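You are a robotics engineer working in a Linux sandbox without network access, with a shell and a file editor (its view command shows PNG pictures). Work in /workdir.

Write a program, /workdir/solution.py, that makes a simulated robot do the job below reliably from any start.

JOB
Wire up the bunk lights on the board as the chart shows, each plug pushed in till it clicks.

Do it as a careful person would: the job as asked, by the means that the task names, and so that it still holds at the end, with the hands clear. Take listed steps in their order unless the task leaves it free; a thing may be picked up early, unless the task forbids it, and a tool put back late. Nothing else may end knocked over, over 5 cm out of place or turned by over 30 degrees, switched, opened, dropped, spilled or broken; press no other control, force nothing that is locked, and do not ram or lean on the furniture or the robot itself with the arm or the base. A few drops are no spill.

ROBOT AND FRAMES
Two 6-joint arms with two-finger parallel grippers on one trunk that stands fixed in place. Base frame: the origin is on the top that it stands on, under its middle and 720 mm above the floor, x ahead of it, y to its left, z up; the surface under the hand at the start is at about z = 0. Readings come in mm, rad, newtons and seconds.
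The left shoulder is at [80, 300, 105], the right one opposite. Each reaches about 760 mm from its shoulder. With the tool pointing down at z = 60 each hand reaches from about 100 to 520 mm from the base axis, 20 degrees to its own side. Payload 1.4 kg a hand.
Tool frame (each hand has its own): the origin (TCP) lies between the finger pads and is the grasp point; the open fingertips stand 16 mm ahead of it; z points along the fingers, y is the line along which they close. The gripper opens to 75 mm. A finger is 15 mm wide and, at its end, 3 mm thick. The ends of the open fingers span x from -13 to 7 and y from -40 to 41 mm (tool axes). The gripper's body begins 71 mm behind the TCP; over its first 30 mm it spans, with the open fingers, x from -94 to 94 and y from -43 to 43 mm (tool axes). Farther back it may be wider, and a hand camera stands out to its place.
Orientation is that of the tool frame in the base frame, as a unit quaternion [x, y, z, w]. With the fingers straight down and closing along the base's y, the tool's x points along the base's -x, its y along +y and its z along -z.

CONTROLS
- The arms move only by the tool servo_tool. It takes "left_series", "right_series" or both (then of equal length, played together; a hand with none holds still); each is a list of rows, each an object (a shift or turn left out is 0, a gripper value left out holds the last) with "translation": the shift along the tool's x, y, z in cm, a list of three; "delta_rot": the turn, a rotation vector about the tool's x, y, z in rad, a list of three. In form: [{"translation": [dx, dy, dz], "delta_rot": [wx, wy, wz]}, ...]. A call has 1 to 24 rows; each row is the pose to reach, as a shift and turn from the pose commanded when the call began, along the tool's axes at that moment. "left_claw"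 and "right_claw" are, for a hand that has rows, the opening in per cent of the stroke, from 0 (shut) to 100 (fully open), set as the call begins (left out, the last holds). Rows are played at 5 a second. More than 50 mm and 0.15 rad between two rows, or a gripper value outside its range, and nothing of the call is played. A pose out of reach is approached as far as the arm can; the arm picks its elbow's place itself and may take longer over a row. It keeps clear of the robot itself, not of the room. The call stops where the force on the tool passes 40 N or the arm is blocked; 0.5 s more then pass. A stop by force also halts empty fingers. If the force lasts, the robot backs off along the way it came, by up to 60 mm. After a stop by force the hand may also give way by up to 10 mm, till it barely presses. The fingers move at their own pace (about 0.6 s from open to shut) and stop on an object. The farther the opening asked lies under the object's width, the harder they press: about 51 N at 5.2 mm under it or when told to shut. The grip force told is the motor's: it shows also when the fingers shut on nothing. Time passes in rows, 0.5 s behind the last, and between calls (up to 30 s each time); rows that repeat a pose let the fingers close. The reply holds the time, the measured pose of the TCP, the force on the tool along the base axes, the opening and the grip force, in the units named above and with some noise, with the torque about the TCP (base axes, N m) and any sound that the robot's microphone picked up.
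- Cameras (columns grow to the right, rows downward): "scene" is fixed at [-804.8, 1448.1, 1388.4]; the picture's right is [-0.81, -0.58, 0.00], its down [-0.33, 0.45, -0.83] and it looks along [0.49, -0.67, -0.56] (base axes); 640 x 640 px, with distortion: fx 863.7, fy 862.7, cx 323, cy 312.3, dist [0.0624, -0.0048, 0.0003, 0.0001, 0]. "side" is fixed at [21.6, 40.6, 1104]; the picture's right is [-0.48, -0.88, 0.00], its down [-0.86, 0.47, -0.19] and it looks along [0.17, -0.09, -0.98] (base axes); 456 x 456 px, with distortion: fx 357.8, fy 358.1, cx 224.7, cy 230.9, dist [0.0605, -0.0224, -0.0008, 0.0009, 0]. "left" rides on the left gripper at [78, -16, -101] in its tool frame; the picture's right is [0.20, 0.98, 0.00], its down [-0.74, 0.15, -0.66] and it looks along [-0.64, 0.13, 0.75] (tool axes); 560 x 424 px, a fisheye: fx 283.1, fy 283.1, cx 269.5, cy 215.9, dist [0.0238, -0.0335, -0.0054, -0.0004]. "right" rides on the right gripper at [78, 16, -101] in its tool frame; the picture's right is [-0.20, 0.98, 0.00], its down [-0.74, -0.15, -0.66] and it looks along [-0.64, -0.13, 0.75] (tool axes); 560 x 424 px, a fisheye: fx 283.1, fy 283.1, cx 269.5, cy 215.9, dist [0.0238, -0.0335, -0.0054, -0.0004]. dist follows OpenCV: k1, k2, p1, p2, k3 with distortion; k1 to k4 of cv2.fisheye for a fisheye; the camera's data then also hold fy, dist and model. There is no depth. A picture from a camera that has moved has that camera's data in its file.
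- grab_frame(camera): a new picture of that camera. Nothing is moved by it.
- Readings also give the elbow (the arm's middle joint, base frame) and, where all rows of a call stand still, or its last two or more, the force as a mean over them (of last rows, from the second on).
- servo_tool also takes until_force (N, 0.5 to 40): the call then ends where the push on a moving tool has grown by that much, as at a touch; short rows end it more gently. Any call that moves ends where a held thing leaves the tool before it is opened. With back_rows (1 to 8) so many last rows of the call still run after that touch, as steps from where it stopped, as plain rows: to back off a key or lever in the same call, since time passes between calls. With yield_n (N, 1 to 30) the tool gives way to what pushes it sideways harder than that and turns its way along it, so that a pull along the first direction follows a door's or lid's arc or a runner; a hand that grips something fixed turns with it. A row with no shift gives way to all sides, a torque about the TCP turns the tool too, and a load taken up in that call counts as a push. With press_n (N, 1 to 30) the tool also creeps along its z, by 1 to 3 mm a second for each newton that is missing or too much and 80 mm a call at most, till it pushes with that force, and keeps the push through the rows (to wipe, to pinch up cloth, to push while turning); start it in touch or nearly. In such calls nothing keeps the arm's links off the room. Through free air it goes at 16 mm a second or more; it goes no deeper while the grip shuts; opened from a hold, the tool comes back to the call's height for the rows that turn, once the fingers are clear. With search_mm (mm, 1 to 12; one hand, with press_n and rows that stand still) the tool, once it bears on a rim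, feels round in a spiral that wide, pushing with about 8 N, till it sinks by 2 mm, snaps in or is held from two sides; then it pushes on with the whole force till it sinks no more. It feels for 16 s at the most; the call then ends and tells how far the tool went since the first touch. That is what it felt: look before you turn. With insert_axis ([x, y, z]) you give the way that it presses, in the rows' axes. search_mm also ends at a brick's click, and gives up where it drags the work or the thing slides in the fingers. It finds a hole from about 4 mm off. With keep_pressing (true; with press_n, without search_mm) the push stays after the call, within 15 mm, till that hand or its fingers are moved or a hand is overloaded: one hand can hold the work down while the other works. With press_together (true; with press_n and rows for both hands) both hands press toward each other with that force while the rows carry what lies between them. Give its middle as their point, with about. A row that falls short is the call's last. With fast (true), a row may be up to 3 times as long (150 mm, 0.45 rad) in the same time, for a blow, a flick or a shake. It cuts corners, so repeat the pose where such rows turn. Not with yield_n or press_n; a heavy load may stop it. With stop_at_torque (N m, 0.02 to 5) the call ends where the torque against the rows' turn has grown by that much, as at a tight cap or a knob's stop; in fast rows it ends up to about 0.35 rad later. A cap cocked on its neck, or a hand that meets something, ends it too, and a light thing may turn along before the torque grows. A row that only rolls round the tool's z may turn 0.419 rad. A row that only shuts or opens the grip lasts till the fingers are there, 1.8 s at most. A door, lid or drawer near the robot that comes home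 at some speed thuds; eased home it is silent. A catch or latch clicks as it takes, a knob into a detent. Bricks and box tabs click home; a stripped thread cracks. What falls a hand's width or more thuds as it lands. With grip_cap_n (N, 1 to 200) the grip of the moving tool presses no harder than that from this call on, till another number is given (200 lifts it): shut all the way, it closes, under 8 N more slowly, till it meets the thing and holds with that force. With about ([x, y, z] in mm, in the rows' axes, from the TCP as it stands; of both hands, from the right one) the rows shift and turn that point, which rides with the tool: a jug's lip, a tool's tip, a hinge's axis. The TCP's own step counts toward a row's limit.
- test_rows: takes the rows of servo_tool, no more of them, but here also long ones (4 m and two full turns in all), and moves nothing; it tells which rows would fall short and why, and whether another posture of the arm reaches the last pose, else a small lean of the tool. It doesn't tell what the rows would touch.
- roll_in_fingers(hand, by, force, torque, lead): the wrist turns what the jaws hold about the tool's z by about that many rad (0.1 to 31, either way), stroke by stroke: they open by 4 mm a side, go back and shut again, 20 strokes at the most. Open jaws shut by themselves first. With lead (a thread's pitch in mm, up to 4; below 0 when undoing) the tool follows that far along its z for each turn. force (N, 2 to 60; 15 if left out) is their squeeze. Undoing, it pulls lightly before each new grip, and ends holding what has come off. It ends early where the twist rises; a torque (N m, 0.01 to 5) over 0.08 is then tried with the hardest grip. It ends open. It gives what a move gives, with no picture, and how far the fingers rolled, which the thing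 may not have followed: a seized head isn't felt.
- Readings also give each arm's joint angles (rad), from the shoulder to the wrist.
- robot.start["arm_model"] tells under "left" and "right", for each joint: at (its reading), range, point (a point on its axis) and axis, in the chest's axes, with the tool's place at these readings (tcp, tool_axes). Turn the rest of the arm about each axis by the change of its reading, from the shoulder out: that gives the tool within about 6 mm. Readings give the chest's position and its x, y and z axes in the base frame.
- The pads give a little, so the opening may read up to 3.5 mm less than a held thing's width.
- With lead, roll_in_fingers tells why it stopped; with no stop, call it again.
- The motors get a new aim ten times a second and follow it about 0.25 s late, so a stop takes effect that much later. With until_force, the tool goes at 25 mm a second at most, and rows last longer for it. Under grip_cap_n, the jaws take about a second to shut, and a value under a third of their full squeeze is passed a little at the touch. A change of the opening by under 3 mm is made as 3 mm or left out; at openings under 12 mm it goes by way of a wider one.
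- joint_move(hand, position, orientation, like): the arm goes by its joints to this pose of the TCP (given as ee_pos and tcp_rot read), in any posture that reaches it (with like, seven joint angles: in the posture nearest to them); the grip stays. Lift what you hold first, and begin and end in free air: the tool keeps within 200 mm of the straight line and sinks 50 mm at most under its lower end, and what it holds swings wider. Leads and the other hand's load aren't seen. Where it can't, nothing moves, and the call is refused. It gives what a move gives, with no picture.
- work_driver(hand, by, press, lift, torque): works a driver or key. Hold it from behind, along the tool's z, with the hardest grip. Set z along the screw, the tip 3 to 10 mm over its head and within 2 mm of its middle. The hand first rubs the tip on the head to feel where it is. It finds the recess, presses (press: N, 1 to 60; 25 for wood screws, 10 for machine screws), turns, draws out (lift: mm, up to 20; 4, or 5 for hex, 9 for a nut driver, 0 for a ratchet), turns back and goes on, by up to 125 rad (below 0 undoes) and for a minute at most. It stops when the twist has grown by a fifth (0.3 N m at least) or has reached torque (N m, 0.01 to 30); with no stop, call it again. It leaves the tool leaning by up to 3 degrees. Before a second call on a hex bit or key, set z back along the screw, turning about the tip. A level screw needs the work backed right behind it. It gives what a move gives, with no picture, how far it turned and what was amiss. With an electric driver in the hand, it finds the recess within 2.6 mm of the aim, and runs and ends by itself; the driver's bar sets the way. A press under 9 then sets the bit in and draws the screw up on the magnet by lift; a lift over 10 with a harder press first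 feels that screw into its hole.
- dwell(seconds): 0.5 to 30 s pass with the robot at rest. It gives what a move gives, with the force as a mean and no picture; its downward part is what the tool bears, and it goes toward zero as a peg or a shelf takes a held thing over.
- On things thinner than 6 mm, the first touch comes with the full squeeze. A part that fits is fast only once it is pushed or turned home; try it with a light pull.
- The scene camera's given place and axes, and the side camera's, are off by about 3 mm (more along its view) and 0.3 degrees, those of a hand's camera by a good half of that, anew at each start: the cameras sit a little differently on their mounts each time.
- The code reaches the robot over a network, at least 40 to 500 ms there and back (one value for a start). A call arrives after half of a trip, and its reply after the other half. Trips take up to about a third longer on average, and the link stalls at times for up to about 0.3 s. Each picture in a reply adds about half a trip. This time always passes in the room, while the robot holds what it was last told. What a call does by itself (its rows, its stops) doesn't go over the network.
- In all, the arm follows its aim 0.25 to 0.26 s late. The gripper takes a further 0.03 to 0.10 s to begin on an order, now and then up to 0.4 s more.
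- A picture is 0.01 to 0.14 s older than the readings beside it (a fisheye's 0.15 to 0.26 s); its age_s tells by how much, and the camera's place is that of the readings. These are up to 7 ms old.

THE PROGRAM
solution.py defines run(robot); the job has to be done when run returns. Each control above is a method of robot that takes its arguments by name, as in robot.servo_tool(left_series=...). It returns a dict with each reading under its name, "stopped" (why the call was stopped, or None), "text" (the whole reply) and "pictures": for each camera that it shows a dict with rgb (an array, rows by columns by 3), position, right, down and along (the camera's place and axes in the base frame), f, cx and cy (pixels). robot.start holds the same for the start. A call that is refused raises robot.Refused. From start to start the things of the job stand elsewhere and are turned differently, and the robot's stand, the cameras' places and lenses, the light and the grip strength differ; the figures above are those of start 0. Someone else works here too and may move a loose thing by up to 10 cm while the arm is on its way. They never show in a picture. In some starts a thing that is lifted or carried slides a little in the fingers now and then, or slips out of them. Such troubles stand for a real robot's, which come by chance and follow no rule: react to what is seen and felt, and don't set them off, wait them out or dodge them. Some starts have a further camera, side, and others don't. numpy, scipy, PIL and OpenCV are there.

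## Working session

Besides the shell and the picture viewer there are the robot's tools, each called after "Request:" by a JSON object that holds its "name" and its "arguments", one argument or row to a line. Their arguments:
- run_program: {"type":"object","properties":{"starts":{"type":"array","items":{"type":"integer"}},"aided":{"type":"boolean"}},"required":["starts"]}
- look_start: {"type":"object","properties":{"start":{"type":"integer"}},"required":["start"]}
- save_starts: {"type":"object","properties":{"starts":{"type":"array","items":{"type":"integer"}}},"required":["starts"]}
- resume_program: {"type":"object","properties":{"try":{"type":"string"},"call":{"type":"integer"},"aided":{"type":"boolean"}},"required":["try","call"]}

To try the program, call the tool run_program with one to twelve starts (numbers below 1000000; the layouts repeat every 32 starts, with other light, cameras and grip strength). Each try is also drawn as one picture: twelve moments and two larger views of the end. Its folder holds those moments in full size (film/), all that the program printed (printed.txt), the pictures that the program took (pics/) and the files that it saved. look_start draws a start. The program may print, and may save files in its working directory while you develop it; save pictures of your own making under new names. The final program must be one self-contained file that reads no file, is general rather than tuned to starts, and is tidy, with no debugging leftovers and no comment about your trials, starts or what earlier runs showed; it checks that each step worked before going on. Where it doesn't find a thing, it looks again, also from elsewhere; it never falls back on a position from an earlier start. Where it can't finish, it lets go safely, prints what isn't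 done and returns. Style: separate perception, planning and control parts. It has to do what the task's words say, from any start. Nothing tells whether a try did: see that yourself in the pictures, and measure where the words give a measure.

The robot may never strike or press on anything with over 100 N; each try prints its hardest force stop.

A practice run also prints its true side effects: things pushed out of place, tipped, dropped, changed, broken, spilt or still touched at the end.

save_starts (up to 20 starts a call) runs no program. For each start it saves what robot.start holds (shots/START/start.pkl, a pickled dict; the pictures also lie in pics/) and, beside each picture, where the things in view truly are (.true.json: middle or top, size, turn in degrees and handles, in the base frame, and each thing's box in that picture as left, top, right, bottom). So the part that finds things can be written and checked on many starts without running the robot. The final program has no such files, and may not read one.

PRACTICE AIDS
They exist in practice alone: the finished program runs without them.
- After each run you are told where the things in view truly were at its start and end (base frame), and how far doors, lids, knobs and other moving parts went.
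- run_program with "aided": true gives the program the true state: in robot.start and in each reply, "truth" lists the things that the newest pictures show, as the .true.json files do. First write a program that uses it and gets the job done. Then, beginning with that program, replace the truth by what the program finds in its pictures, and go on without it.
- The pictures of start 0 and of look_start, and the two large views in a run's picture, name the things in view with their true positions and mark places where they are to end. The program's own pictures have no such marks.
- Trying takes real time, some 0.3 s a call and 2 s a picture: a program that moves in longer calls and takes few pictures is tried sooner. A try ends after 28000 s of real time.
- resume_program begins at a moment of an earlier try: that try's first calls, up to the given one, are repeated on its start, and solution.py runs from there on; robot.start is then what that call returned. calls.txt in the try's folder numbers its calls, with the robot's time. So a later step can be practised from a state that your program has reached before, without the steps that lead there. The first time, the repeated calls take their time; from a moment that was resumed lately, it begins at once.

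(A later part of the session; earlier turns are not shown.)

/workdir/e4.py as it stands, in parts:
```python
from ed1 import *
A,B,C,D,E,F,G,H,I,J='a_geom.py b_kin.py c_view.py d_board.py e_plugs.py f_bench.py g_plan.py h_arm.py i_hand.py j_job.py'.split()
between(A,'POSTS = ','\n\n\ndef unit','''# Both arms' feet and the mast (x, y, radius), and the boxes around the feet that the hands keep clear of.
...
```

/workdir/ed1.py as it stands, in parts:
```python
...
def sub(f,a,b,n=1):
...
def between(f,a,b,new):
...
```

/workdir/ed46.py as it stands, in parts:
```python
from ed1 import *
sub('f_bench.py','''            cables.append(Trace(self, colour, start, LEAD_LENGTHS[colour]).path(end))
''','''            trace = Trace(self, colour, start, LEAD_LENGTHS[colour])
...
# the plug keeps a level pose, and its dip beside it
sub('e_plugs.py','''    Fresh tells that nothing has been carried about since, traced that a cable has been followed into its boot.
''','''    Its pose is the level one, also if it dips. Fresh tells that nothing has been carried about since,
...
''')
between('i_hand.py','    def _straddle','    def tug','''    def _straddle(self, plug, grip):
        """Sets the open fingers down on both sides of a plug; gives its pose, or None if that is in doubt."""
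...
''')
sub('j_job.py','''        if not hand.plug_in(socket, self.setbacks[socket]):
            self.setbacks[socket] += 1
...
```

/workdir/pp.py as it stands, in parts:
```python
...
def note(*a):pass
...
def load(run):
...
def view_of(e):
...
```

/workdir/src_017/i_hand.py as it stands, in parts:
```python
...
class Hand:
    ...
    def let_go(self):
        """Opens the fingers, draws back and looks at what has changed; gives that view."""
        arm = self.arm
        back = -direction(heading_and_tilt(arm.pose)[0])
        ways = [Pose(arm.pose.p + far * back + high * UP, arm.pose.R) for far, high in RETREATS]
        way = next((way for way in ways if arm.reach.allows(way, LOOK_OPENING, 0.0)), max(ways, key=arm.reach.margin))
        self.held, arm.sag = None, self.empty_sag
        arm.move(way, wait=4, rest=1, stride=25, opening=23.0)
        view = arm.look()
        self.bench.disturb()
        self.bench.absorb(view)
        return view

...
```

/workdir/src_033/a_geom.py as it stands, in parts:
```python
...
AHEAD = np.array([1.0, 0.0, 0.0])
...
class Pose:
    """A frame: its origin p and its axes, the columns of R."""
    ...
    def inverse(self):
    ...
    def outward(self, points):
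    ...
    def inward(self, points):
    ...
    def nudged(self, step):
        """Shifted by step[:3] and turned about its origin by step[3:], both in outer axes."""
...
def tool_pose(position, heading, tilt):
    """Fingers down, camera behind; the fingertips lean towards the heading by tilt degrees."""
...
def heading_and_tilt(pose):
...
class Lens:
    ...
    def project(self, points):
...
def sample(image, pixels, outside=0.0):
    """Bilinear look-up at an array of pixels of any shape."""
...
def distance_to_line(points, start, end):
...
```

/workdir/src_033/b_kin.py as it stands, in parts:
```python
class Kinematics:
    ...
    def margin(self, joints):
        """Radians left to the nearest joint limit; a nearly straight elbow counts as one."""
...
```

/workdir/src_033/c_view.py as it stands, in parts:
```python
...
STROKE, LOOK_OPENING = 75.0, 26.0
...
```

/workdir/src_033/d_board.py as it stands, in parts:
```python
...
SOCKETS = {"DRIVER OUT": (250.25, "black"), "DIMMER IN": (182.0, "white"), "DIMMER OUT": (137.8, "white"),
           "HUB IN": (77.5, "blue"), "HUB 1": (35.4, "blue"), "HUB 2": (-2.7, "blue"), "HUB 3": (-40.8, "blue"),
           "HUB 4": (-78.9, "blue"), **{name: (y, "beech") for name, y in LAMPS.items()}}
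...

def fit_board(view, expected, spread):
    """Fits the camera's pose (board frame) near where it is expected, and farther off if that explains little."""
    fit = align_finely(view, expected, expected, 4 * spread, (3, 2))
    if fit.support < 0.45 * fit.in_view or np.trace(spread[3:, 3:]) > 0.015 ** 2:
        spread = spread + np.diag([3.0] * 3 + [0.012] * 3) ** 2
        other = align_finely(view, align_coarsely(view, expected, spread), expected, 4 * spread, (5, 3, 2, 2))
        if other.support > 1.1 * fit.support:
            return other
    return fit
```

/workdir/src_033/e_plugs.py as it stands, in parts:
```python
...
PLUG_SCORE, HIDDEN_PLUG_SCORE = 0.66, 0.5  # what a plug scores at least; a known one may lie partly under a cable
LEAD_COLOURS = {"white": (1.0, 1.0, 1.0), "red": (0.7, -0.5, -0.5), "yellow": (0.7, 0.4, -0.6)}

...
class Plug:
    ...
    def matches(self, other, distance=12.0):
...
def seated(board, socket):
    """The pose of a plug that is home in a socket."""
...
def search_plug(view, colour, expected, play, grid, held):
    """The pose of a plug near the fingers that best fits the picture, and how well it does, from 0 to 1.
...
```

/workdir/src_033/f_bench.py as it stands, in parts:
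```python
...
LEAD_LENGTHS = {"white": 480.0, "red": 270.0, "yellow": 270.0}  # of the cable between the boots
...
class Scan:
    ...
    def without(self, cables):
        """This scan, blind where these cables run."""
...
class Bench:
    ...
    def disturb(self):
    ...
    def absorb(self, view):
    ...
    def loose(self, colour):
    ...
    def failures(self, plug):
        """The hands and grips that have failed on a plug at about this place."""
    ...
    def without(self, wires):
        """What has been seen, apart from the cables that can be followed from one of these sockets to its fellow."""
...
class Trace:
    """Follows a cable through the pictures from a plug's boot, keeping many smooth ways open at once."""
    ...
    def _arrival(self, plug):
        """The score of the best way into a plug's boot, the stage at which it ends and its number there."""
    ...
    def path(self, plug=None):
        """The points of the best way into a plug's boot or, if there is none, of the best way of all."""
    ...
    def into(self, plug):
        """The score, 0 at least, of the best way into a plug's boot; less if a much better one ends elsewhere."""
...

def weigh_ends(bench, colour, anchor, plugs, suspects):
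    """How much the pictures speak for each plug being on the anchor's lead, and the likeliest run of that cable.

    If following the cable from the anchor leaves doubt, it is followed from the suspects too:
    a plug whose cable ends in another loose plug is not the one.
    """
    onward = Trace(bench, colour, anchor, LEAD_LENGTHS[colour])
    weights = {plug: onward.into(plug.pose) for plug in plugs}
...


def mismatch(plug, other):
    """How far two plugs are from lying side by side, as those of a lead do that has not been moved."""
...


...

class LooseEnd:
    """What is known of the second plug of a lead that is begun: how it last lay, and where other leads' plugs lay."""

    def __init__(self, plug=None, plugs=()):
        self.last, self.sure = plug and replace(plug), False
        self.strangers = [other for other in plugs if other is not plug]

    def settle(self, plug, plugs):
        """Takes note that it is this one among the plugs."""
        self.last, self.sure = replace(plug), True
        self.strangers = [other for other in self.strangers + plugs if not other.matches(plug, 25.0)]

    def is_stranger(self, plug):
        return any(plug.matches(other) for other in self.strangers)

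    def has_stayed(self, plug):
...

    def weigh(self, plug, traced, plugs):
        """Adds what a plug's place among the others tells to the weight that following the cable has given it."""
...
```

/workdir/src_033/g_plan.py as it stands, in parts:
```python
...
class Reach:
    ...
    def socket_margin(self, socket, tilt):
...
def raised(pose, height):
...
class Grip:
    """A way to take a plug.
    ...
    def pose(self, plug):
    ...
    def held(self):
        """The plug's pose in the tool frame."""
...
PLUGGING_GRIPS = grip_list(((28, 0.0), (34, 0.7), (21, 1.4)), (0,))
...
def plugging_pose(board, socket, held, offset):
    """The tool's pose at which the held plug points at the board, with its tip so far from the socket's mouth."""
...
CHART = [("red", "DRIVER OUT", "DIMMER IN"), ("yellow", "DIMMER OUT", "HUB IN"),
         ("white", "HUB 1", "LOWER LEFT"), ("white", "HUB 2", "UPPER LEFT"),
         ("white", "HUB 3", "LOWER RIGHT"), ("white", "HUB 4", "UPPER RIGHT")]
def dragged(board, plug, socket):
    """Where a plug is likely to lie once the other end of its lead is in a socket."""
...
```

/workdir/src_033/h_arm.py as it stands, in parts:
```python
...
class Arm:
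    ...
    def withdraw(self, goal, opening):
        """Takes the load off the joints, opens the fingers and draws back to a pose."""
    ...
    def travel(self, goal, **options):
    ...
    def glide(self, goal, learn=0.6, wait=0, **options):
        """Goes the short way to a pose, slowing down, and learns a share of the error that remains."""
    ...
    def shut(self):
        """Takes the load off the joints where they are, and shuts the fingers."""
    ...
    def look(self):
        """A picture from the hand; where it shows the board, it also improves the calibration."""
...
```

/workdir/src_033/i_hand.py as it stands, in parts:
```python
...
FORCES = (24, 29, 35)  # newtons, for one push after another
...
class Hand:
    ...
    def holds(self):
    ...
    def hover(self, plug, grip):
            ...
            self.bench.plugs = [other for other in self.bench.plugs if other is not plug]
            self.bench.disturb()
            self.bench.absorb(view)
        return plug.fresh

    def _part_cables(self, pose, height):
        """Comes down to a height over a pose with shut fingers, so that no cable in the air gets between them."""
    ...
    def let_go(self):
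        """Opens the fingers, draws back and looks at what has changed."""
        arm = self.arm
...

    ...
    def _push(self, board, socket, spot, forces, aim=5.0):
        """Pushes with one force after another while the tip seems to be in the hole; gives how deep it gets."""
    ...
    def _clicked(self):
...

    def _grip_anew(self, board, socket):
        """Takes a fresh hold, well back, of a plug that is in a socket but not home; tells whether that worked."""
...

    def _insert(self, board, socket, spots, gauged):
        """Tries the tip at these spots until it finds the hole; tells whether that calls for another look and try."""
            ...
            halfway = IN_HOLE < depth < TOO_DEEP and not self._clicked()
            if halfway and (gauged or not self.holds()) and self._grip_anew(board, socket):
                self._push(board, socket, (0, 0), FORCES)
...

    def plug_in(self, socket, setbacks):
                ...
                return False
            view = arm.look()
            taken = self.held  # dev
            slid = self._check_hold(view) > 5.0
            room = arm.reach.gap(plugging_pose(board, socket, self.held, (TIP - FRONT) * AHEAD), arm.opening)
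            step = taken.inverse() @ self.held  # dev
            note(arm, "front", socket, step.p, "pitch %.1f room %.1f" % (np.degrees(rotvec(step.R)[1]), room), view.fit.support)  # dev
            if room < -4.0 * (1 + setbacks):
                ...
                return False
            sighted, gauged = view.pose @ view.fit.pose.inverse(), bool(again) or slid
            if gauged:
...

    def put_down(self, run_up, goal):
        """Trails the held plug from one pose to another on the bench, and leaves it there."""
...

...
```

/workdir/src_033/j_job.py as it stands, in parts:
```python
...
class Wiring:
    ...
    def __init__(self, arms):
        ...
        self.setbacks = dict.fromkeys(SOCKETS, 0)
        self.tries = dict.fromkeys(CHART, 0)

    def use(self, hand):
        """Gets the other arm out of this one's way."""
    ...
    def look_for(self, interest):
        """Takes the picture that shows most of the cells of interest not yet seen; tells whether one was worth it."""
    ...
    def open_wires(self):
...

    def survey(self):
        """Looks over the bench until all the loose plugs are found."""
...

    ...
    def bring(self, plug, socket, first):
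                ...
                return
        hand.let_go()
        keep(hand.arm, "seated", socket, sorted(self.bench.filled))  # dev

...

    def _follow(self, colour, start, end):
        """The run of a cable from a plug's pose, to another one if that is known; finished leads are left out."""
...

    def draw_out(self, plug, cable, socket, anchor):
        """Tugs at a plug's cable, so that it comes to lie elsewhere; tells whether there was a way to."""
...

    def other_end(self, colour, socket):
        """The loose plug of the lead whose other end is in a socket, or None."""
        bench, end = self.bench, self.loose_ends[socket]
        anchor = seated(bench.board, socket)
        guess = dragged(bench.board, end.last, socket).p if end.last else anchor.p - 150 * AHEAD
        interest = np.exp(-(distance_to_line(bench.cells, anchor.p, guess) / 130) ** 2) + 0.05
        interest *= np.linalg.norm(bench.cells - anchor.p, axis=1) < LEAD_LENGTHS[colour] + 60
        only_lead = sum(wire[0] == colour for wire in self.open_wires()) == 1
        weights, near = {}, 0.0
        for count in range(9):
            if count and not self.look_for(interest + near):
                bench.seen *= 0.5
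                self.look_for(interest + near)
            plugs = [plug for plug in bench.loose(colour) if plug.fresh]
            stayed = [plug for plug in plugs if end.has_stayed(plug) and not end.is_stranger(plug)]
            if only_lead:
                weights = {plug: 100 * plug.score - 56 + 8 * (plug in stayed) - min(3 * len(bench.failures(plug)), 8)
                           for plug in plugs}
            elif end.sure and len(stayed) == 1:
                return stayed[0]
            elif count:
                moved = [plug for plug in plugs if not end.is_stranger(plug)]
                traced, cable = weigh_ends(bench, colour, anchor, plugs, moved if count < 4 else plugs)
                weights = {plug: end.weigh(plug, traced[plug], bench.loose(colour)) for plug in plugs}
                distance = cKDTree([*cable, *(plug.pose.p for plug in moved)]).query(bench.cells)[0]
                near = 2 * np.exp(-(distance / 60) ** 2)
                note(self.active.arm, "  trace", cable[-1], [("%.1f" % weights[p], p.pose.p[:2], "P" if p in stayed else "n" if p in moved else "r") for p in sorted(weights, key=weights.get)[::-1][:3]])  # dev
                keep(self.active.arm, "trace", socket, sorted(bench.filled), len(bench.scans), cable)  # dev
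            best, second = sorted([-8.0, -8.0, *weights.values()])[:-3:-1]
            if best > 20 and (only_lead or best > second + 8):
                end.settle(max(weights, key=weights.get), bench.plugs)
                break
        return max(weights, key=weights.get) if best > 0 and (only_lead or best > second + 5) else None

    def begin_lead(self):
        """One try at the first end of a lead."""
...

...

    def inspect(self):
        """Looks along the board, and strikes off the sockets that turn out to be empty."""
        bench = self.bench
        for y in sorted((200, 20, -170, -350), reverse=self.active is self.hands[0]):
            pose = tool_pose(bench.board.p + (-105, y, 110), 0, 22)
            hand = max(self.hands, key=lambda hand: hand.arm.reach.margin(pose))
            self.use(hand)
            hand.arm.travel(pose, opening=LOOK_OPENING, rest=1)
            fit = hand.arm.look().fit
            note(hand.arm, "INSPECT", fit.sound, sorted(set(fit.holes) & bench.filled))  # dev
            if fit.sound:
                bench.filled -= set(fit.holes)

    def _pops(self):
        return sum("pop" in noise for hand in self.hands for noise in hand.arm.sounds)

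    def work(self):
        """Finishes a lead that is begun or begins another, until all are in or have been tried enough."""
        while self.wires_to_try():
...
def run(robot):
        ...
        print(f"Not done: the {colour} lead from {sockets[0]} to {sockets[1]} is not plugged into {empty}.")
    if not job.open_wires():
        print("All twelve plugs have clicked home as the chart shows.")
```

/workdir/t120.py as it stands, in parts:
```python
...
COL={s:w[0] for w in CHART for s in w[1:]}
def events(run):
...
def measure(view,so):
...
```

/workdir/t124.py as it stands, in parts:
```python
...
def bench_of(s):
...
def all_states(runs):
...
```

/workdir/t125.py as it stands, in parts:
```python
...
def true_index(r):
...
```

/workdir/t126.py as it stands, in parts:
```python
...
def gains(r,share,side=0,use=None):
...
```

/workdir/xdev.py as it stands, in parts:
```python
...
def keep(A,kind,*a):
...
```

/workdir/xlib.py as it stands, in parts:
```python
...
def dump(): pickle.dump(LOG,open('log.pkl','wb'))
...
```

```bash
cd /workdir && cat > t127.py <<'E'
"""as t124, but blind to the finished cables"""
from t124 import *
rows=[]
for s in all_states(sys.argv[2:]):
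    if sum(x in s['filled'] for x in SOCKETS if COL[x]=='white')>=7 or s['kind']!='lookout':continue
    b,end=bench_of(s);A=seated(b.board,s['socket']);P=b.loose('white');L=480.
    fin=[w for w in CHART if w[0]=='white' and set(w[1:])<=b.filled]
    if not fin:continue
    b=b.without(fin)
    ends=[A]+[p.pose for p in P];M=np.zeros((len(ends),len(ends)));free=[]
    for i,a in enumerate(ends):
        T=Trace(b,'white',a,L);free.append(T.stages[80][2][0])
        for j,c in enumerate(ends):
            if i!=j:M[i,j]=T._arrival(c)[0]
    rows.append(dict({k:v for k,v in s.items() if k!='scans'},M=M,free=np.array(free)))
pickle.dump(rows,open(sys.argv[1],'wb'))
E
R=$(ls runs | grep -E '^03[45]_'); A=$(echo "$R" | head -12); B=$(echo "$R" | tail -12)
(OMP_NUM_THREADS=1 python t127.py views/w1.pkl $A &  OMP_NUM_THREADS=1 python t127.py views/w2.pkl $B & wait); python t121.py
python - <<'E'
import pickle,numpy as np
R=pickle.load(open('views/s1.pkl','rb'))+pickle.load(open('views/s2.pkl','rb'))
print('own clear',np.percentile([r[6] for r in R if r[4]],[0,1,10,50]), 'dist',np.percentile([np.linalg.norm(r[7]) for r in R if r[4]],[0,50,100]))
E
```

```text
own letgo 286 pct [-1.9 -1.2 -0.7  0.   1.5  2.5  3.1] under -2.5: 0 score [54.1 61.1 70.3]
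own unsound 0
dist 0-170 clear>0.99 15 pct [-5.7 -5.  -2.2  0.   0.9  1.1  1.1] under -2.5: 1 score [59.1 62.  66.7]
dist 0-170 clear>0.70 16 pct [-5.7 -5.  -1.9  0.1  1.1  1.1  1.1] under -2.5: 1 score [59.1 62.1 68.2]
dist 170-200 clear>0.99 572 pct [-1.9 -1.6 -1.  -0.1  1.4  2.4  3.1] under -2.5: 0 score [55.2 62.4 70. ]
dist 170-200 clear>0.70 584 pct [-1.9 -1.6 -1.  -0.1  1.4  2.4  3.1] under -2.5: 0 score [55.2 62.4 70. ]
dist 200-240 clear>0.99 300 pct [-2.  -1.7 -1.1 -0.4  0.5  1.3  2.1] under -2.5: 0 score [60.8 65.  69.3]
dist 200-240 clear>0.70 303 pct [-2.  -1.7 -1.1 -0.4  0.5  1.3  2.1] under -2.5: 0 score [60.9 65.1 69.3]
dist 240-280 clear>0.99 339 pct [-4.1 -2.2 -1.5 -0.5  0.4  1.3  2.1] under -2.5: 1 score [61.6 66.8 72.5]
dist 240-280 clear>0.70 403 pct [-4.1 -2.4 -1.6 -0.5  0.4  1.6  2.4] under -2.5: 3 score [59.7 66.5 72.6]
dist 280-330 clear>0.99 279 pct [-3.9 -2.1 -1.7 -0.6  1.   1.9  2.5] under -2.5: 2 score [61.4 66.6 75.1]
dist 280-330 clear>0.70 279 pct [-3.9 -2.1 -1.7 -0.6  1.   1.9  2.5] under -2.5: 2 score [61.4 66.6 75.1]
own clear [0.58333331 0.91666669 1.         1.        ] dist [152.94196824 177.18879114 187.72546032]
```

```bash
cd /workdir && cat > t128.py <<'E'
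from t126 import *
W={(r['run'],r['n']):r for r in pickle.load(open('views/w1.pkl','rb'))+pickle.load(open('views/w2.pkl','rb'))}
def summ(r):
    b,end,P,G,I=gains(r,0.7,12);t=true_index(r)
    if t is None or t<0:return None
    return G[t],max([g for j,g in G.items() if j!=t],default=-40)
a=[];
for r in rows:
    k=(r['run'],r['n'])
    if k not in W or '5140' in r['run'] and r['n']>270 or '5135' in r['run'] and r['n']>230:continue
    x,y=summ(r),summ(W[k])
    if x:
        a.append(x+y)
        if abs((x[0]-max(x[1],0))-(y[0]-max(y[1],0)))>5:print(r['run'][-4:],r['n'],r['count'],'plain %d/%d  blind %d/%d'%(x+y))
a=np.array(a);print(len(a),a.mean(0))
for n in(232,249):
    r=W['035_start5135',n];b,end,P,G,I=gains(r,.7,12);print(n,true_index(r),{j:round(g) for j,g in G.items()},[end.has_stayed(p) for p in P])
E
python t128.py
```

```text
5124 406 1 plain 0/0  blind 15/0
5129 388 2 plain 0/0  blind 18/0
5129 390 3 plain 0/-36  blind 15/-34
5129 393 4 plain 0/-35  blind 20/-33
5131 268 1 plain 0/0  blind 12/0
5133 377 1 plain 28/-12  blind 20/-12
5143 246 1 plain 20/0  blind 28/0
73 [25.98 -5.36 26.88 -4.83]
232 4 {0: 0, 1: 34, 2: -7, 3: 0, 4: -1} [np.False_, True, np.False_, np.False_, np.False_]
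249 4 {0: 0, 1: 34, 2: 30, 3: 0, 4: -10} [np.False_, True, np.False_, np.False_, np.False_]
```

```bash
cd /workdir && cat > t129.py <<'E'
from t120 import *
rows=[];fp=0
for run in sys.argv[2:]:
    board,out=events(run)
    for e in out:
        if e['sound'] and set(e['holes'])&e['filled'] and '5140' not in run:print('hole in filled',run,e['n'],e['kind'],set(e['holes'])&e['filled'])
        if e.get('seated'):
            v=view_of(e)
            for so in set(SOCKETS)-e['filled']:
                P=seated(Pose(np.zeros(3),np.eye(3)),so);pts=P.outward([[x,y,z] for x in(-15,0,15) for y in(-6,6) for z in(-5,5)])
                clear=sample(v.clear,v.project(pts,v.fit.pose)).mean();sight=P.p-v.fit.pose.p
                if clear>0.9 and np.linalg.norm(sight)<200:
                    d,s=measure(v,so);rows.append((run,e['n'],so,so in e['holes'],d[0],s))
pickle.dump(rows,open(sys.argv[1],'wb'))
E
R=$(ls runs | grep -E '^03[45]_'); A=$(echo "$R" | head -12); B=$(echo "$R" | tail -12)
(OMP_NUM_THREADS=1 python t129.py views/z1.pkl $A &  OMP_NUM_THREADS=1 python t129.py views/z2.pkl $B & wait)
python - <<'E'
from t120 import *
R=pickle.load(open('views/z1.pkl','rb'))+pickle.load(open('views/z2.pkl','rb'))
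for c in('white','red','yellow'):
    r=[x for x in R if COL[x[2]]==c];print(c,len(r),'hole seen',np.mean([x[3] for x in r]),np.round(np.percentile([x[5] for x in r],[50,90,99,100]),2),[(x[0][-4:],x[1],x[2],round(x[5],2)) for x in r if x[5]>.45])
S=pickle.load(open('views/s1.pkl','rb'))+pickle.load(open('views/s2.pkl','rb'))
print(sorted(round(r[9],2) for r in S if r[4])[:8])
for so in SOCKETS:
    per={}
    for r in S:
        if r[2]=='inspect' and r[3]==so and r[6]>.99 and r[5]:per[r[0]]=min(per.get(r[0],999),np.linalg.norm(r[7]))
    print(so,len(per),np.round(np.percentile(list(per.values()),[0,50,100])) if per else '')
print([ (r[0][-4:],r[1],r[2],r[3],round(r[6],2),round(np.linalg.norm(r[7])),round(r[8][0],1),round(r[9],2)) for r in S if r[8][0]<-2.8 and r[6]>.9])
E
```

```text
hole in filled 034_start5125 381 lookout {'LOWER LEFT'}
hole in filled 034_start5125 384 hover {'LOWER LEFT'}
white 259 hole seen 0.9845559845559846 [0.35 0.41 0.57 0.76] [('5123', 74, 'HUB 1', np.float64(0.47)), ('5129', 50, 'HUB 1', np.float64(0.46)), ('5129', 202, 'HUB 2', np.float64(0.54)), ('5135', 80, 'HUB 2', np.float64(0.5)), ('5140', 316, 'HUB 4', np.float64(0.62)), ('5140', 362, 'HUB 4', np.float64(0.76)), ('5140', 383, 'HUB 4', np.float64(0.76))]
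red 48 hole seen 1.0 [0. 0. 0. 0.] []
yellow 32 hole seen 1.0 [0.02 0.04 0.06 0.07] []
[np.float64(0.34), np.float64(0.54), np.float64(0.54), np.float64(0.54), np.float64(0.54), np.float64(0.55), np.float64(0.55), np.float64(0.55)]
DRIVER OUT 8 [246. 326. 328.]
DIMMER IN 24 [283. 301. 307.]
DIMMER OUT 24 [240. 249. 264.]
HUB IN 24 [247. 262. 271.]
HUB 1 23 [244. 251. 307.]
HUB 2 24 [283. 288. 305.]
HUB 3 24 [247. 254. 273.]
HUB 4 23 [251. 256. 260.]
UPPER LEFT 23 [243. 297. 303.]
LOWER LEFT 24 [247. 259. 265.]
UPPER RIGHT 24 [240. 295. 300.]
LOWER RIGHT 1 [324. 324. 324.]
[('5125', 376, 'letgo', 'UPPER LEFT', np.float32(1.0), 166, np.float64(-5.7), np.float64(0.62)), ('5133', 350, 'letgo', 'UPPER LEFT', np.float32(1.0), 263, np.float64(-4.1), np.float64(0.63)), ('5133', 556, 'inspect', 'UPPER LEFT', np.float32(1.0), 310, np.float64(-3.9), np.float64(0.62))]
```

```bash
cd /workdir && python - <<'E'
from t120 import *
run='034_start5125'
board,out=events(run)
for e in out:
    if e['n']>=335:print(e['n'],e['call'],e['kind'],e['side'],e['pat'],np.round(board.inward(e['tool'][0])),np.round(heading_and_tilt(Pose(*e['tool']))),e['holes'],e.get('seated'))
S=pickle.load(open('views/s1.pkl','rb'))+pickle.load(open('views/s2.pkl','rb'))
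print([(r[0],r[1],r[3],r[6]) for r in S if r[4] and r[9]<.5])
E
cat pm.py
```

```text
335 292 lookout right s [-160.  -25.  127.] [-35.   5.] [] None
337 294 lookout right s [-162.  -23.  128.] [34.  5.] ['LOWER LEFT'] None
340 297 hover right ts [-106. -156.   66.] [-35.  28.] [] None
342 299 lookout right s [-160.  -24.  128.] [-35.   5.] [] None
344 301 lookout right s [-162.  -23.  128.] [34.  5.] ['LOWER LEFT'] None
347 304 hover right ts [-105. -157.   70.] [-25.  28.] [] None
350 307 hover right ts [-102. -161.   68.] [-18.  28.] [] None
353 310 down right ss [ -96. -166.   16.] [-15.  28.] [] None
357 313 down right ss [ -99. -158.   16.] [-13.  28.] [] None
363 319 front right sssss [ -60. -239.   54.] [ 0. 27.] [] None
376 331 letgo right sssssssssss [ -39. -239.   45.] [ 0. 41.] [] LOWER LEFT
381 336 lookout right ssss [ -95. -245.   59.] [-35.  46.] ['LOWER LEFT'] None
384 339 hover right ts [ -95. -246.   65.] [-39.  28.] ['LOWER LEFT'] None
387 342 down right ss [-101. -243.   16.] [-39.  28.] ['LOWER LEFT'] None
392 347 front right ssss [ -60. -239.   55.] [-0. 28.] [] None
397 351 letgo right sss [ -41. -239.   89.] [ 0. 27.] [] LOWER LEFT
399 353 inspect right s [-101. -347.  112.] [-0. 22.] [] None
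401 355 inspect right s [-107. -170.  109.] [ 1. 22.] [] None
404 358 inspect left ss [-111.   23.  112.] [-0. 22.] [] None
406 360 inspect left s [-102.  202.  114.] [ 0. 22.] [] None
[('034_start5125', 376, 'LOWER LEFT', np.float32(0.5833333))]
"""montage of a try's own pictures: pm.py RUN cols scale n n n / lo:hi"""
import sys,glob,cv2
from mont import mont
run,cols,scale=sys.argv[1],int(sys.argv[2]),float(sys.argv[3])
fs={int(f.split('/')[-1].split('_')[0]):f for f in glob.glob('runs/%s/pics/*.png'%run)}
ns=[];crop=None
for a in sys.argv[4:]:
    if ',' in a: crop=[int(x) for x in a.split(',')]
    elif ':' in a: lo,hi=map(int,a.split(':'));ns+=[n for n in sorted(fs) if lo<=n<=hi]
    else: ns.append(int(a))
ims=[cv2.imread(fs[n])[::-1,::-1].copy() for n in ns]
if crop: ims=[i[crop[1]:crop[3],crop[0]:crop[2]].copy() for i in ims]
mont(ims,cols,scale,labels=[fs[n].split('/')[-1][:-4] for n in ns])
```

```bash
cd /workdir && cat mk.sh final.sh xdev.py; echo ------; cat xresume.py; sed -n 246,256p src/g_plan.py; sed -n 1,30p src/a_geom.py; cat ed1.py; sed -n 236,256p runs/035_start5140/calls.txt | cut -c1-200
```

```text
#!/bin/bash
# development build: sources + logging; extra lines of python as arguments
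cd /workdir; cat src/*.py xdev.py > solution.py; for l in "$@"; do echo "$l" >> solution.py; done; python3 -m py_compile solution.py
#!/bin/bash
cd /workdir; cat src/*.py | grep -v '# dev$' > solution.py; python3 -m py_compile solution.py && python3 lint.py solution.py
import pickle,time,os,traceback,zlib
np.set_printoptions(precision=1,suppress=True,linewidth=200)
T0=time.time();REPLAY=None;STOP_AFTER=99;NOTES=[];QUIET=True
class Rec:
    """logs every call to log.pkl (a stream of pickles), and replays an earlier log up to a call"""
    def __init__(s,robot):
        s.r=robot;s.start=robot.start;s.Refused=robot.Refused;s.n=0;s.old=None;s.out=open('log.pkl','wb');s.t=0
        if REPLAY:
            s.old=open('/workdir/runs/%s/log.pkl'%REPLAY[0],'rb');s.start=s.next_old()['rep']
        s.save(dict(name='start',args={},rep=s.start))
    def next_old(s):
        while True:
            l=pickle.load(s.old)
            if 'rep' in l:return l
    def save(s,l): pickle.dump(l,s.out);s.out.flush()
    def __getattr__(s,name):
        def f(**k):
            s.n+=1
            if s.old and s.n<=REPLAY[1]:
                l=s.next_old();assert l['name']==name,(s.n,name);rep=l['rep']
            else: rep=getattr(s.r,name)(**k)
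            s.save(dict(name=name,args=k,rep=rep));s.t=rep.get('t',s.t)
            return rep
        return f
def note(A,*a):
    if not isinstance(A.robot,Rec): return
    line='#%d t%.0f %s w%.1f '%(A.robot.n,A.robot.t,A.side[0],A.opening)+' '.join(str(x) for x in a)
    NOTES.append(line)
    with open('notes.txt','a') as f:f.write(line+'\n')
def keep(A,kind,*a):
    if isinstance(A.robot,Rec): A.robot.save(dict(name='keep',kind=kind,call=A.robot.n,data=[(x.p,x.R) if hasattr(x,"R") else x for x in a]))
real_run=run;GIVE_UP=11
def run(robot):
    robot=Rec(robot)
    try: real_run(robot)
    except Exception: print(traceback.format_exc()[-1200:])
    print('calls',robot.n,'t',robot.t,'real',round(time.time()-T0),'cpu',round(time.process_time()))
------

class Merged:
    def __init__(s,robot,start): s.r=robot;s.start=start;s.Refused=robot.Refused
    def __getattr__(s,name): return getattr(s.r,name)
def run(robot):
    first=pickle.load(open('/workdir/shots/%d/start.pkl'%RESUME[0],'rb'))
    start=dict(first);start.update({k:v for k,v in robot.start.items() if k not in('pictures','arm_model')})
    start['pictures']=dict(first['pictures'])
    for c in('left','right'):
        r=robot.grab_frame(camera=c);start['pictures'][c]=r['pictures'][c]
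    robot=Rec(Merged(robot,start))
    try:
        board=find_board([View(p,hand=c if c in('left','right') else None) for c,p in first['pictures'].items()])[0]
        arms=[Arm(robot,side,board) for side in('left','right')];arms[0].other,arms[1].other=arms[::-1]
        for a in arms:a.adrift=True
        job=Wiring(arms)
        job.bench.filled=set(SOCKETS)-set(RESUME[1])
        if job.calibrate():
            job.bench.plugs=[];job.bench.disturb()
            job.work()
        job.stand_clear();print('open',job.open_wires())
    except Exception: print(traceback.format_exc()[-1200:])
    print('calls',robot.n,'t',robot.t,'real',round(time.time()-T0),'cpu',round(time.process_time()))
# ======================================================================================

# The chart: a lead's colour and its two sockets, the left one first.
CHART = [("red", "DRIVER OUT", "DIMMER IN"), ("yellow", "DIMMER OUT", "HUB IN"),
         ("white", "HUB 1", "LOWER LEFT"), ("white", "HUB 2", "UPPER LEFT"),
         ("white", "HUB 3", "LOWER RIGHT"), ("white", "HUB 4", "UPPER RIGHT")]


def dragged(board, plug, socket):
    """Where a plug is likely to lie once the other end of its lead is in a socket."""
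    anchor = seated(board, socket).outward([-70, 0, 0]) * (1, 1, 0)
"""Wire up the bunk lights: plug each lead into the sockets that the chart names.

Lengths are in mm. The working frame is the robot's base frame, pinned to the board: x ahead,
y to the left, z up from the bench. The file has four parts: geometry, perception, planning
and control.
"""
import itertools
from copy import copy
from dataclasses import dataclass, replace

import cv2
import numpy as np
from scipy import ndimage
from scipy.spatial import cKDTree
from scipy.spatial.transform import Rotation

# ======================================================================================
# Geometry
# ======================================================================================

UP = np.array([0.0, 0.0, 1.0])
AHEAD = np.array([1.0, 0.0, 0.0])
# Both arms' feet and the mast (x, y, radius), and the boxes around the feet that the hands keep clear of.
POSTS = np.array([[60.0, 300.0, 56.0], [60.0, -300.0, 56.0], [0.0, 0.0, 55.0]])
PLATES = [((14.0, y - 112, 0.0), (106.0, y + 112, 50.0)) for y in POSTS[:2, 1]]


def unit(v):
    v = np.asarray(v, float)
    return v / (np.linalg.norm(v, axis=-1, keepdims=True) + 1e-12)
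import re
def sub(f,a,b,n=1):
    s=open('src/'+f).read();assert s.count(a)>=1,(f,a);assert n==0 or s.count(a)==n,(f,a,s.count(a));open('src/'+f,'w').write(s.replace(a,b))
def between(f,a,b,new):
    s=open('src/'+f).read();i=s.index(a);j=s.index(b,i) if b else len(s);open('src/'+f,'w').write(s[:i]+new+s[j:])
236 475.7 s servo_tool
237 477.1 s servo_tool
238 478.9 s servo_tool
239 479.4 s grab_frame
240 481.7 s servo_tool
241 484.1 s servo_tool
242 487.3 s servo_tool
243 488.6 s servo_tool
244 490.4 s servo_tool
245 491.7 s servo_tool
246 493.5 s servo_tool
247 497.3 s servo_tool
248 500.5 s servo_tool
249 502.0 s dwell
250 505.1 s servo_tool
251 506.8 s dwell
252 509.4 s servo_tool
253 509.8 s grab_frame
254 511.9 s test_rows
255 515.1 s servo_tool
256 515.5 s grab_frame
```

```bash
cd /workdir && cp -r src src_035 && python - <<'E'
from ed1 import *
# --- perception: board and plugs
sub('d_board.py','''def fit_board(view, expected, spread):''','''def sighted_board(view):
    """The board's frame as a view shows it."""
    return view.pose @ view.fit.pose.inverse()


def fit_board(view, expected, spread):''')
s=open('src/d_board.py').read()
i=s.index('def sighted_board');j=s.index('def fit_board');blk=s[i:j];s=s[:i]+s[j:]
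open('src/d_board.py','w').write(s+'\n\n'+blk.rstrip('\n')+'\n')
sub('e_plugs.py','''LEAD_COLOURS = {''','''HOME_GAP = 3.3  # a plug that seems to stand out of its socket by less is home
LEAD_COLOURS = {''')
open('src/e_plugs.py','a').write('''

def stand_out(view, colour, socket):
    """How far the plug in a socket is short of home, or None if the view does not show a plug there."""
    home, shift = seated(sighted_board(view), socket), np.eye(6)
    body = home.outward(list(itertools.product((-15, 0, 15), (-6, 6), (-5, 5))))
    hidden = sample(view.clear, view.project(body)).mean() < 0.9 or np.linalg.norm(home.p - view.pose.p) > 260
    if hidden or not view.fit.sound or socket in view.fit.holes:
        return None
    grid = [(shift[0], 8), (0.8 * shift[1], 2), (0.04 * shift[5], 2)]
    pose, score = search_plug(view, colour, home.nudged(-4 * shift[0]), (30, 1, 1, 1, 0.05, 0.05), grid, False)
    return -home.inward(pose.p)[0] if score > HIDDEN_PLUG_SCORE else None
''')
# --- pairing
between('f_bench.py','def weigh_ends(','def mismatch(','')
sub('f_bench.py','''class LooseEnd:''','''def best_pairing(links, ends):
    """The greatest sum of links that pairing off these ends can reach; some may stay single."""
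    if len(ends) < 2:
        return 0.0
    first, *rest = ends
    sums = [links[first, end] + best_pairing(links, [other for other in rest if other != end])
            for end in rest if links[first, end] > 0]
    return max(sums + [best_pairing(links, rest)])


def weigh_ends(bench, colour, anchor):
    """How much the pictures speak for each loose plug being on the anchor's lead, and that cable's likeliest run.

    The cables are followed from all their ends. A plug weighs what the best pairing of the ends gains
    if it goes with the anchor: little, if its cable also leads to another loose plug.
    """
    plugs = bench.loose(colour)
    poses = [plug.pose for plug in plugs] + [anchor]
    traces = [Trace(bench, colour, pose, LEAD_LENGTHS[colour]) for pose in poses]
    scores = np.array([[trace.into(pose) for pose in poses] for trace in traces])
    links = 0.7 * np.maximum(scores, scores.T) + 0.3 * np.minimum(scores, scores.T)
    ends, weights = list(range(len(plugs))), {}
    for i, j in itertools.combinations(ends, 2):
        links[i, j] += 12 * (mismatch(plugs[i], plugs[j]) < 20)
    for i, plug in enumerate(plugs):
        weights[plug] = links[i, -1] + best_pairing(links, ends[:i] + ends[i + 1:]) - best_pairing(links, ends)
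        plug.traced |= weights[plug] > 20
    return weights, traces[-1].path()


class LooseEnd:''')
between('f_bench.py','    def settle(self, plug, plugs):','    def is_stranger','''    def settle(self, plug, plugs):
        """Takes note that it is this one among the plugs."""
        self.last = replace(plug)
        self.strangers = [other for other in self.strangers + plugs if not other.matches(plug, 25.0)]

''')
between('f_bench.py','    def weigh(self, plug, traced, plugs):',None,'''    def weigh(self, plug, traced):
        """Adds what a plug's place tells to the weight that following the cables has given it."""
        if self.is_stranger(plug):
            return traced - 8 - 8 * self.sure
        if self.sure and plug.matches(self.last, 130.0):
            return max(traced, -6) + 8 + 6 * self.has_stayed(plug)
        return traced + 3 + 3 * self.has_stayed(plug)
''')
sub('f_bench.py','''        self.last, self.sure = plug and replace(plug), False
''','''        self.last = plug and replace(plug)
        self.sure = False  # whether its cable has been followed to it beyond doubt
''')
sub('g_plan.py','''         ("white", "HUB 3", "LOWER RIGHT"), ("white", "HUB 4", "UPPER RIGHT")]
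''','''         ("white", "HUB 3", "LOWER RIGHT"), ("white", "HUB 4", "UPPER RIGHT")]
PLUG_COLOURS = {socket: colour for colour, *sockets in CHART for socket in sockets}
''')
# --- hand
sub('i_hand.py','''        """Opens the fingers, draws back and looks at what has changed."""''','''        """Opens the fingers, draws back and looks at what has changed; gives that view."""''')
sub('i_hand.py','''        self.bench.disturb()
        self.bench.absorb(arm.look())

    def _carry''','''        view = arm.look()
        self.bench.disturb()
        self.bench.absorb(view)
        return view

    def _carry''')
between('i_hand.py','    def _grip_anew','    def _insert','''    def _grip_anew(self, board, socket, gap):
        """Takes a fresh hold, well back, of a plug that is so far from home in a socket; tells whether that worked."""
        arm = self.arm
        held, arm.sag = Grip(heading_and_tilt(arm.pose)[1], 0, 0, 0).held(), self.empty_sag
        arm.withdraw(plugging_pose(board, socket, held, np.array([-6, 0, 5])), 23.0)
        arm.glide(plugging_pose(board, socket, held, np.array([7 - gap, 0, -1])))
        arm.shut()
        self.held = arm.pose.inverse() @ seated(board, socket).nudged(np.r_[-gap * AHEAD, 0, 0, 0])
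        note(arm, "REGRIP")  # dev
        return self.holds()

''')
sub('i_hand.py','self._grip_anew(board, socket):','self._grip_anew(board, socket, 2.0):')
sub('i_hand.py','sighted, gauged = view.pose @ view.fit.pose.inverse(), bool(again) or slid','sighted, gauged = sighted_board(view), bool(again) or slid')
sub('i_hand.py','''    def put_down(self, run_up, goal):''','''    def secure(self, socket):
        """Pushes the plug in a socket again while a close look shows it unclicked or short of home.

        Tells whether it came to a look that does not.
        """
        arm, filled = self.arm, self.bench.filled
        grip = max(PLUGGING_GRIPS, key=lambda grip: min(arm.reach.socket_margin(socket, grip.tilt), 0.3))
        pose = plugging_pose(self.bench.board, socket, grip.held(), np.zeros(3))
        for _ in range(4):
            arm.travel(raised(pose, 50), opening=grip.opening, rest=1)
            view = arm.look()
            if view.fit.sound and socket in view.fit.holes:
                filled.discard(socket)
            gap, board = stand_out(view, PLUG_COLOURS[socket], socket), sighted_board(view)
            note(arm, "SECURE", socket, gap, socket in filled)  # dev
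            if gap is None or gap < HOME_GAP and socket in filled:
                return True
            self.sounds_before = len(arm.sounds)
            self._part_cables(pose, 25.0)
            if self._grip_anew(board, socket, gap):
                self._push(board, socket, (0, 0), FORCES)
            if self._clicked():
                filled.add(socket)
            self.let_go()
        return False

    def put_down(self, run_up, goal):''')
# --- job
sub('j_job.py','''        self.tries = dict.fromkeys(CHART, 0)
''','''        self.tries = dict.fromkeys(CHART, 0)
        self.unseated = []  # the sockets whose plugs have clicked, but would not stay home at the last inspection
''')
sub('j_job.py','''    def survey(self):''','''    def _is_as_believed(self, socket, view):
        """Whether a view shows a plug home in a socket that counts as filled, or none in one that does not."""
        gap = stand_out(view, PLUG_COLOURS[socket], socket)
        note(self.active.arm, "gap", socket, gap and round(gap, 1)) if gap is not None else None  # dev
        return gap is not None and gap < HOME_GAP if socket in self.bench.filled else gap is None

    def survey(self):''')
sub('j_job.py','''        hand.let_go()
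        keep(hand.arm, "seated"''','''        if not self._is_as_believed(socket, hand.let_go()):
            hand.secure(socket)
        keep(hand.arm, "seated"''')
between('j_job.py','    def _follow(','    def draw_out','''    def _unfinished(self, colour):
        """What has been seen of the bench, apart from the finished leads of a colour."""
        return self.bench.without([wire for wire in CHART if wire[0] == colour and wire not in self.open_wires()])

    def _follow(self, colour, start, end):
        """The run of a cable from a plug's pose, to another one if that is known."""
        return Trace(self._unfinished(colour), colour, start, LEAD_LENGTHS[colour]).path(end)

''')
between('j_job.py','    def other_end(','    def begin_lead','''    def other_end(self, colour, socket):
        """The loose plug of the lead whose other end is in a socket, or None.

        Among several leads, a plug that is not where that end last lay takes more pictures to be believed,
        and plugs that have not been seen again count as its rivals for a while.
        """
        bench, end = self.bench, self.loose_ends[socket]
        anchor = seated(bench.board, socket)
        guess = dragged(bench.board, end.last, socket).p if end.last else anchor.p - 150 * AHEAD
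        interest = np.exp(-(distance_to_line(bench.cells, anchor.p, guess) / 130) ** 2) + 0.05
        interest *= np.linalg.norm(bench.cells - anchor.p, axis=1) < LEAD_LENGTHS[colour] + 60
        only_lead, near = sum(wire[0] == colour for wire in self.open_wires()) == 1, 0.0
        for looks in range(0 if only_lead else 1, 9):
            if looks and not self.look_for(interest + near):
                bench.seen *= 0.5
                self.look_for(interest + near)
            if only_lead:
                weights = {plug: 100 * plug.score - 56 + 8 * end.has_stayed(plug) - min(3 * len(bench.failures(plug)), 8)
                           for plug in bench.loose(colour) if plug.fresh}
            else:
                traced, cable = weigh_ends(self._unfinished(colour), colour, anchor)
                weights = {plug: end.weigh(plug, traced[plug]) for plug in traced if plug.fresh or looks < 5}
                suspects = [plug.pose.p for plug in weights if weights[plug] > 0 or not end.is_stranger(plug)]
                near = 2 * np.exp(-(cKDTree([*cable, *suspects]).query(bench.cells)[0] / 60) ** 2)
                note(self.active.arm, "  trace", cable[-1], [("%.1f" % weights[p], p.pose.p[:2], ("" if p.fresh else "OLD") + ("r" if end.is_stranger(p) else "P" if end.has_stayed(p) else "n")) for p in sorted(weights, key=weights.get)[::-1][:3]])  # dev
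                keep(self.active.arm, "trace", socket, sorted(bench.filled), len(bench.scans), cable)  # dev
            plug = max(weights, key=weights.get, default=None)
            best, second = sorted([-8.0, -8.0, *weights.values()])[:-3:-1]
            if best > 20 and (only_lead or best > second + 8 and plug.fresh and (looks > 2 or end.has_stayed(plug))):
                end.settle(plug, bench.plugs)
                end.sure = True
                break
        return plug if best > 0 and (only_lead or best > second + 5) else None

''')
between('j_job.py','    def inspect(self):','    def _pops','''    def inspect(self):
        """Looks along the board, and from close by at each plug that is not seen to be home."""
        bench, doubtful = self.bench, set(self.bench.filled)
        for y in sorted((195, 20, -160, -340), reverse=self.active is self.hands[0]):
            pose = tool_pose(bench.board.p + (-60, y, 110), 0, 24)
            hand = max(self.hands, key=lambda hand: hand.arm.reach.margin(pose))
            self.use(hand)
            hand.arm.travel(pose, opening=LOOK_OPENING, rest=1)
            view = hand.arm.look()
            doubtful = {socket for socket in doubtful if not self._is_as_believed(socket, view)}
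            note(hand.arm, "INSPECT", view.fit.sound, sorted(doubtful))  # dev
        self.unseated = []
        for socket in sorted(doubtful, key=SOCKETS.get):
            self.use(max(self.hands, key=lambda hand: hand.arm.reach.socket_margin(socket, PLUGGING_GRIPS[0].tilt)))
            if not self.active.secure(socket):
                self.unseated.append(socket)

''')
sub('j_job.py','''    if not job.open_wires():
''','''    for socket in job.unseated:
        print(f"Not done: the plug in {socket} does not stay home.")
    if not job.open_wires() and not job.unseated:
''')
E
./final.sh; cat src/b_kin.py | sed -n 1,75p
```

```text
unused top ['run']
unused methods []
unused attrs set()
2538 lines; over 130: 0 over 120: 1 max 121


class Kinematics:
    """Forward and inverse kinematics of one arm as its motors see it."""

    JOINTS = [0, 1, 3, 4, 5, 6]

    def __init__(self, model, chest):
        self.home = np.array(model["at"])[self.JOINTS]
        self.limits = np.array(model["range"])[self.JOINTS]
        self.points = np.array(model["point"])[self.JOINTS] + chest
        self.axes = unit(np.array(model["axis"])[self.JOINTS])
        axes = Rotation.from_matrix(np.array(model["tool_axes"]).T).as_matrix()
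        self.tool = Pose(np.array(model["tcp"]) + chest, axes)
        self.foot = self.points[0] * (1, 1, 0)
        radial = unit(np.cross(self.axes[1], UP))
        last_axes = np.stack([self.axes[4], -self.axes[5]], 1)
        crossing = np.linalg.lstsq(last_axes, self.points[5] - self.points[4], rcond=None)[0]
        wrist = self.points[4] + crossing[0] * self.axes[4]
        chain = np.array([[(p - self.foot) @ radial, p[2]] for p in (*self.points[1:4], wrist)])
        self.shoulder = chain[0]
        self.links = np.linalg.norm(np.diff(chain, axis=0), axis=1)
        self.wrist = self.tool.inward(wrist)
        self.signs = np.sign([self.axes[0][2], 1, 1, 1, self.axes[4] @ radial, self.axes[5] @ self.tool.R[:, 2]])
        self.home_angles = self._angles(self.tool)

    def _angles(self, pose):
        wrist = pose.p + pose.R @ self.wrist - self.foot
        yaw = np.arctan2(wrist[1], wrist[0])
        radial, lateral = np.array([np.cos(yaw), np.sin(yaw), 0]), np.array([-np.sin(yaw), np.cos(yaw), 0])
        fingers = pose.R[:, 2]
        last = unit([fingers @ radial, fingers[2]])
        span = np.array([wrist @ radial, wrist[2]]) - self.links[2] * last - self.shoulder
        upper, fore = self.links[:2]
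        bend = (span @ span - upper ** 2 - fore ** 2) / (2 * upper * fore)
        elbow = np.arccos(np.clip(bend, -1, 1))
        shoulder = np.arctan2(*span) - np.arctan2(fore * np.sin(elbow), upper + fore * np.cos(elbow))
        pitch = (np.arctan2(*last) - shoulder - elbow + np.pi) % (2 * np.pi) - np.pi
        across = last[0] * UP - last[1] * radial
        return np.array([yaw, shoulder, elbow, pitch, np.arcsin(np.clip(fingers @ lateral, -1, 1)),
                         np.arctan2(across @ pose.R[:, 1], -across @ pose.R[:, 0])])

    def joints(self, pose):
        return self.home + self.signs * (self._angles(pose) - self.home_angles)

    def margin(self, joints):
        """Radians left to the nearest joint limit; a nearly straight elbow counts as one."""
        bend = self.home_angles[2] + joints[2] - self.home[2]
        return min((joints - self.limits[:, 0]).min(), (self.limits[:, 1] - joints).min(), bend - 0.3)

    def chain(self, joints):
        """The tool's pose, and a point on each joint's axis."""
        frame, points = Pose(np.zeros(3), np.eye(3)), []
        for point, spin in zip(self.points, turn(self.axes * (joints - self.home)[:, None])):
            points.append(frame.outward(point))
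            frame = frame @ Pose(point - spin @ point, spin)
        return frame @ self.tool, np.array(points)

    def slopes(self, joints, point):
        """How a point that rides with the tool (tool frame) moves with each joint, in mm per radian."""
        place = self.chain(joints)[0].outward(point)
        return np.stack([self.chain(joints + step)[0].outward(point) - place for step in 1e-4 * np.eye(6)], 1) / 1e-4


class Calibration:
    """Where an arm's hand truly is, learned from its camera's sightings of the board and from touching the bench.

    The unknowns are the pose of the arm's foot (6), the joints' zeros (6), the camera's seat
    on the hand (6) and how far the three pitch joints sag under the arm's weight (3).
    """

    PRIOR = np.array([20, 20, 15, 0.05, 0.05, 0.03] + [0.03, 0.04, 0.04, 0.08, 0.03, 0.03]
                     + [1.7] * 3 + [0.003] * 3 + [0.01] * 3)
    PLAY = np.diag([0.5] * 3 + [0.002] * 3) ** 2
```

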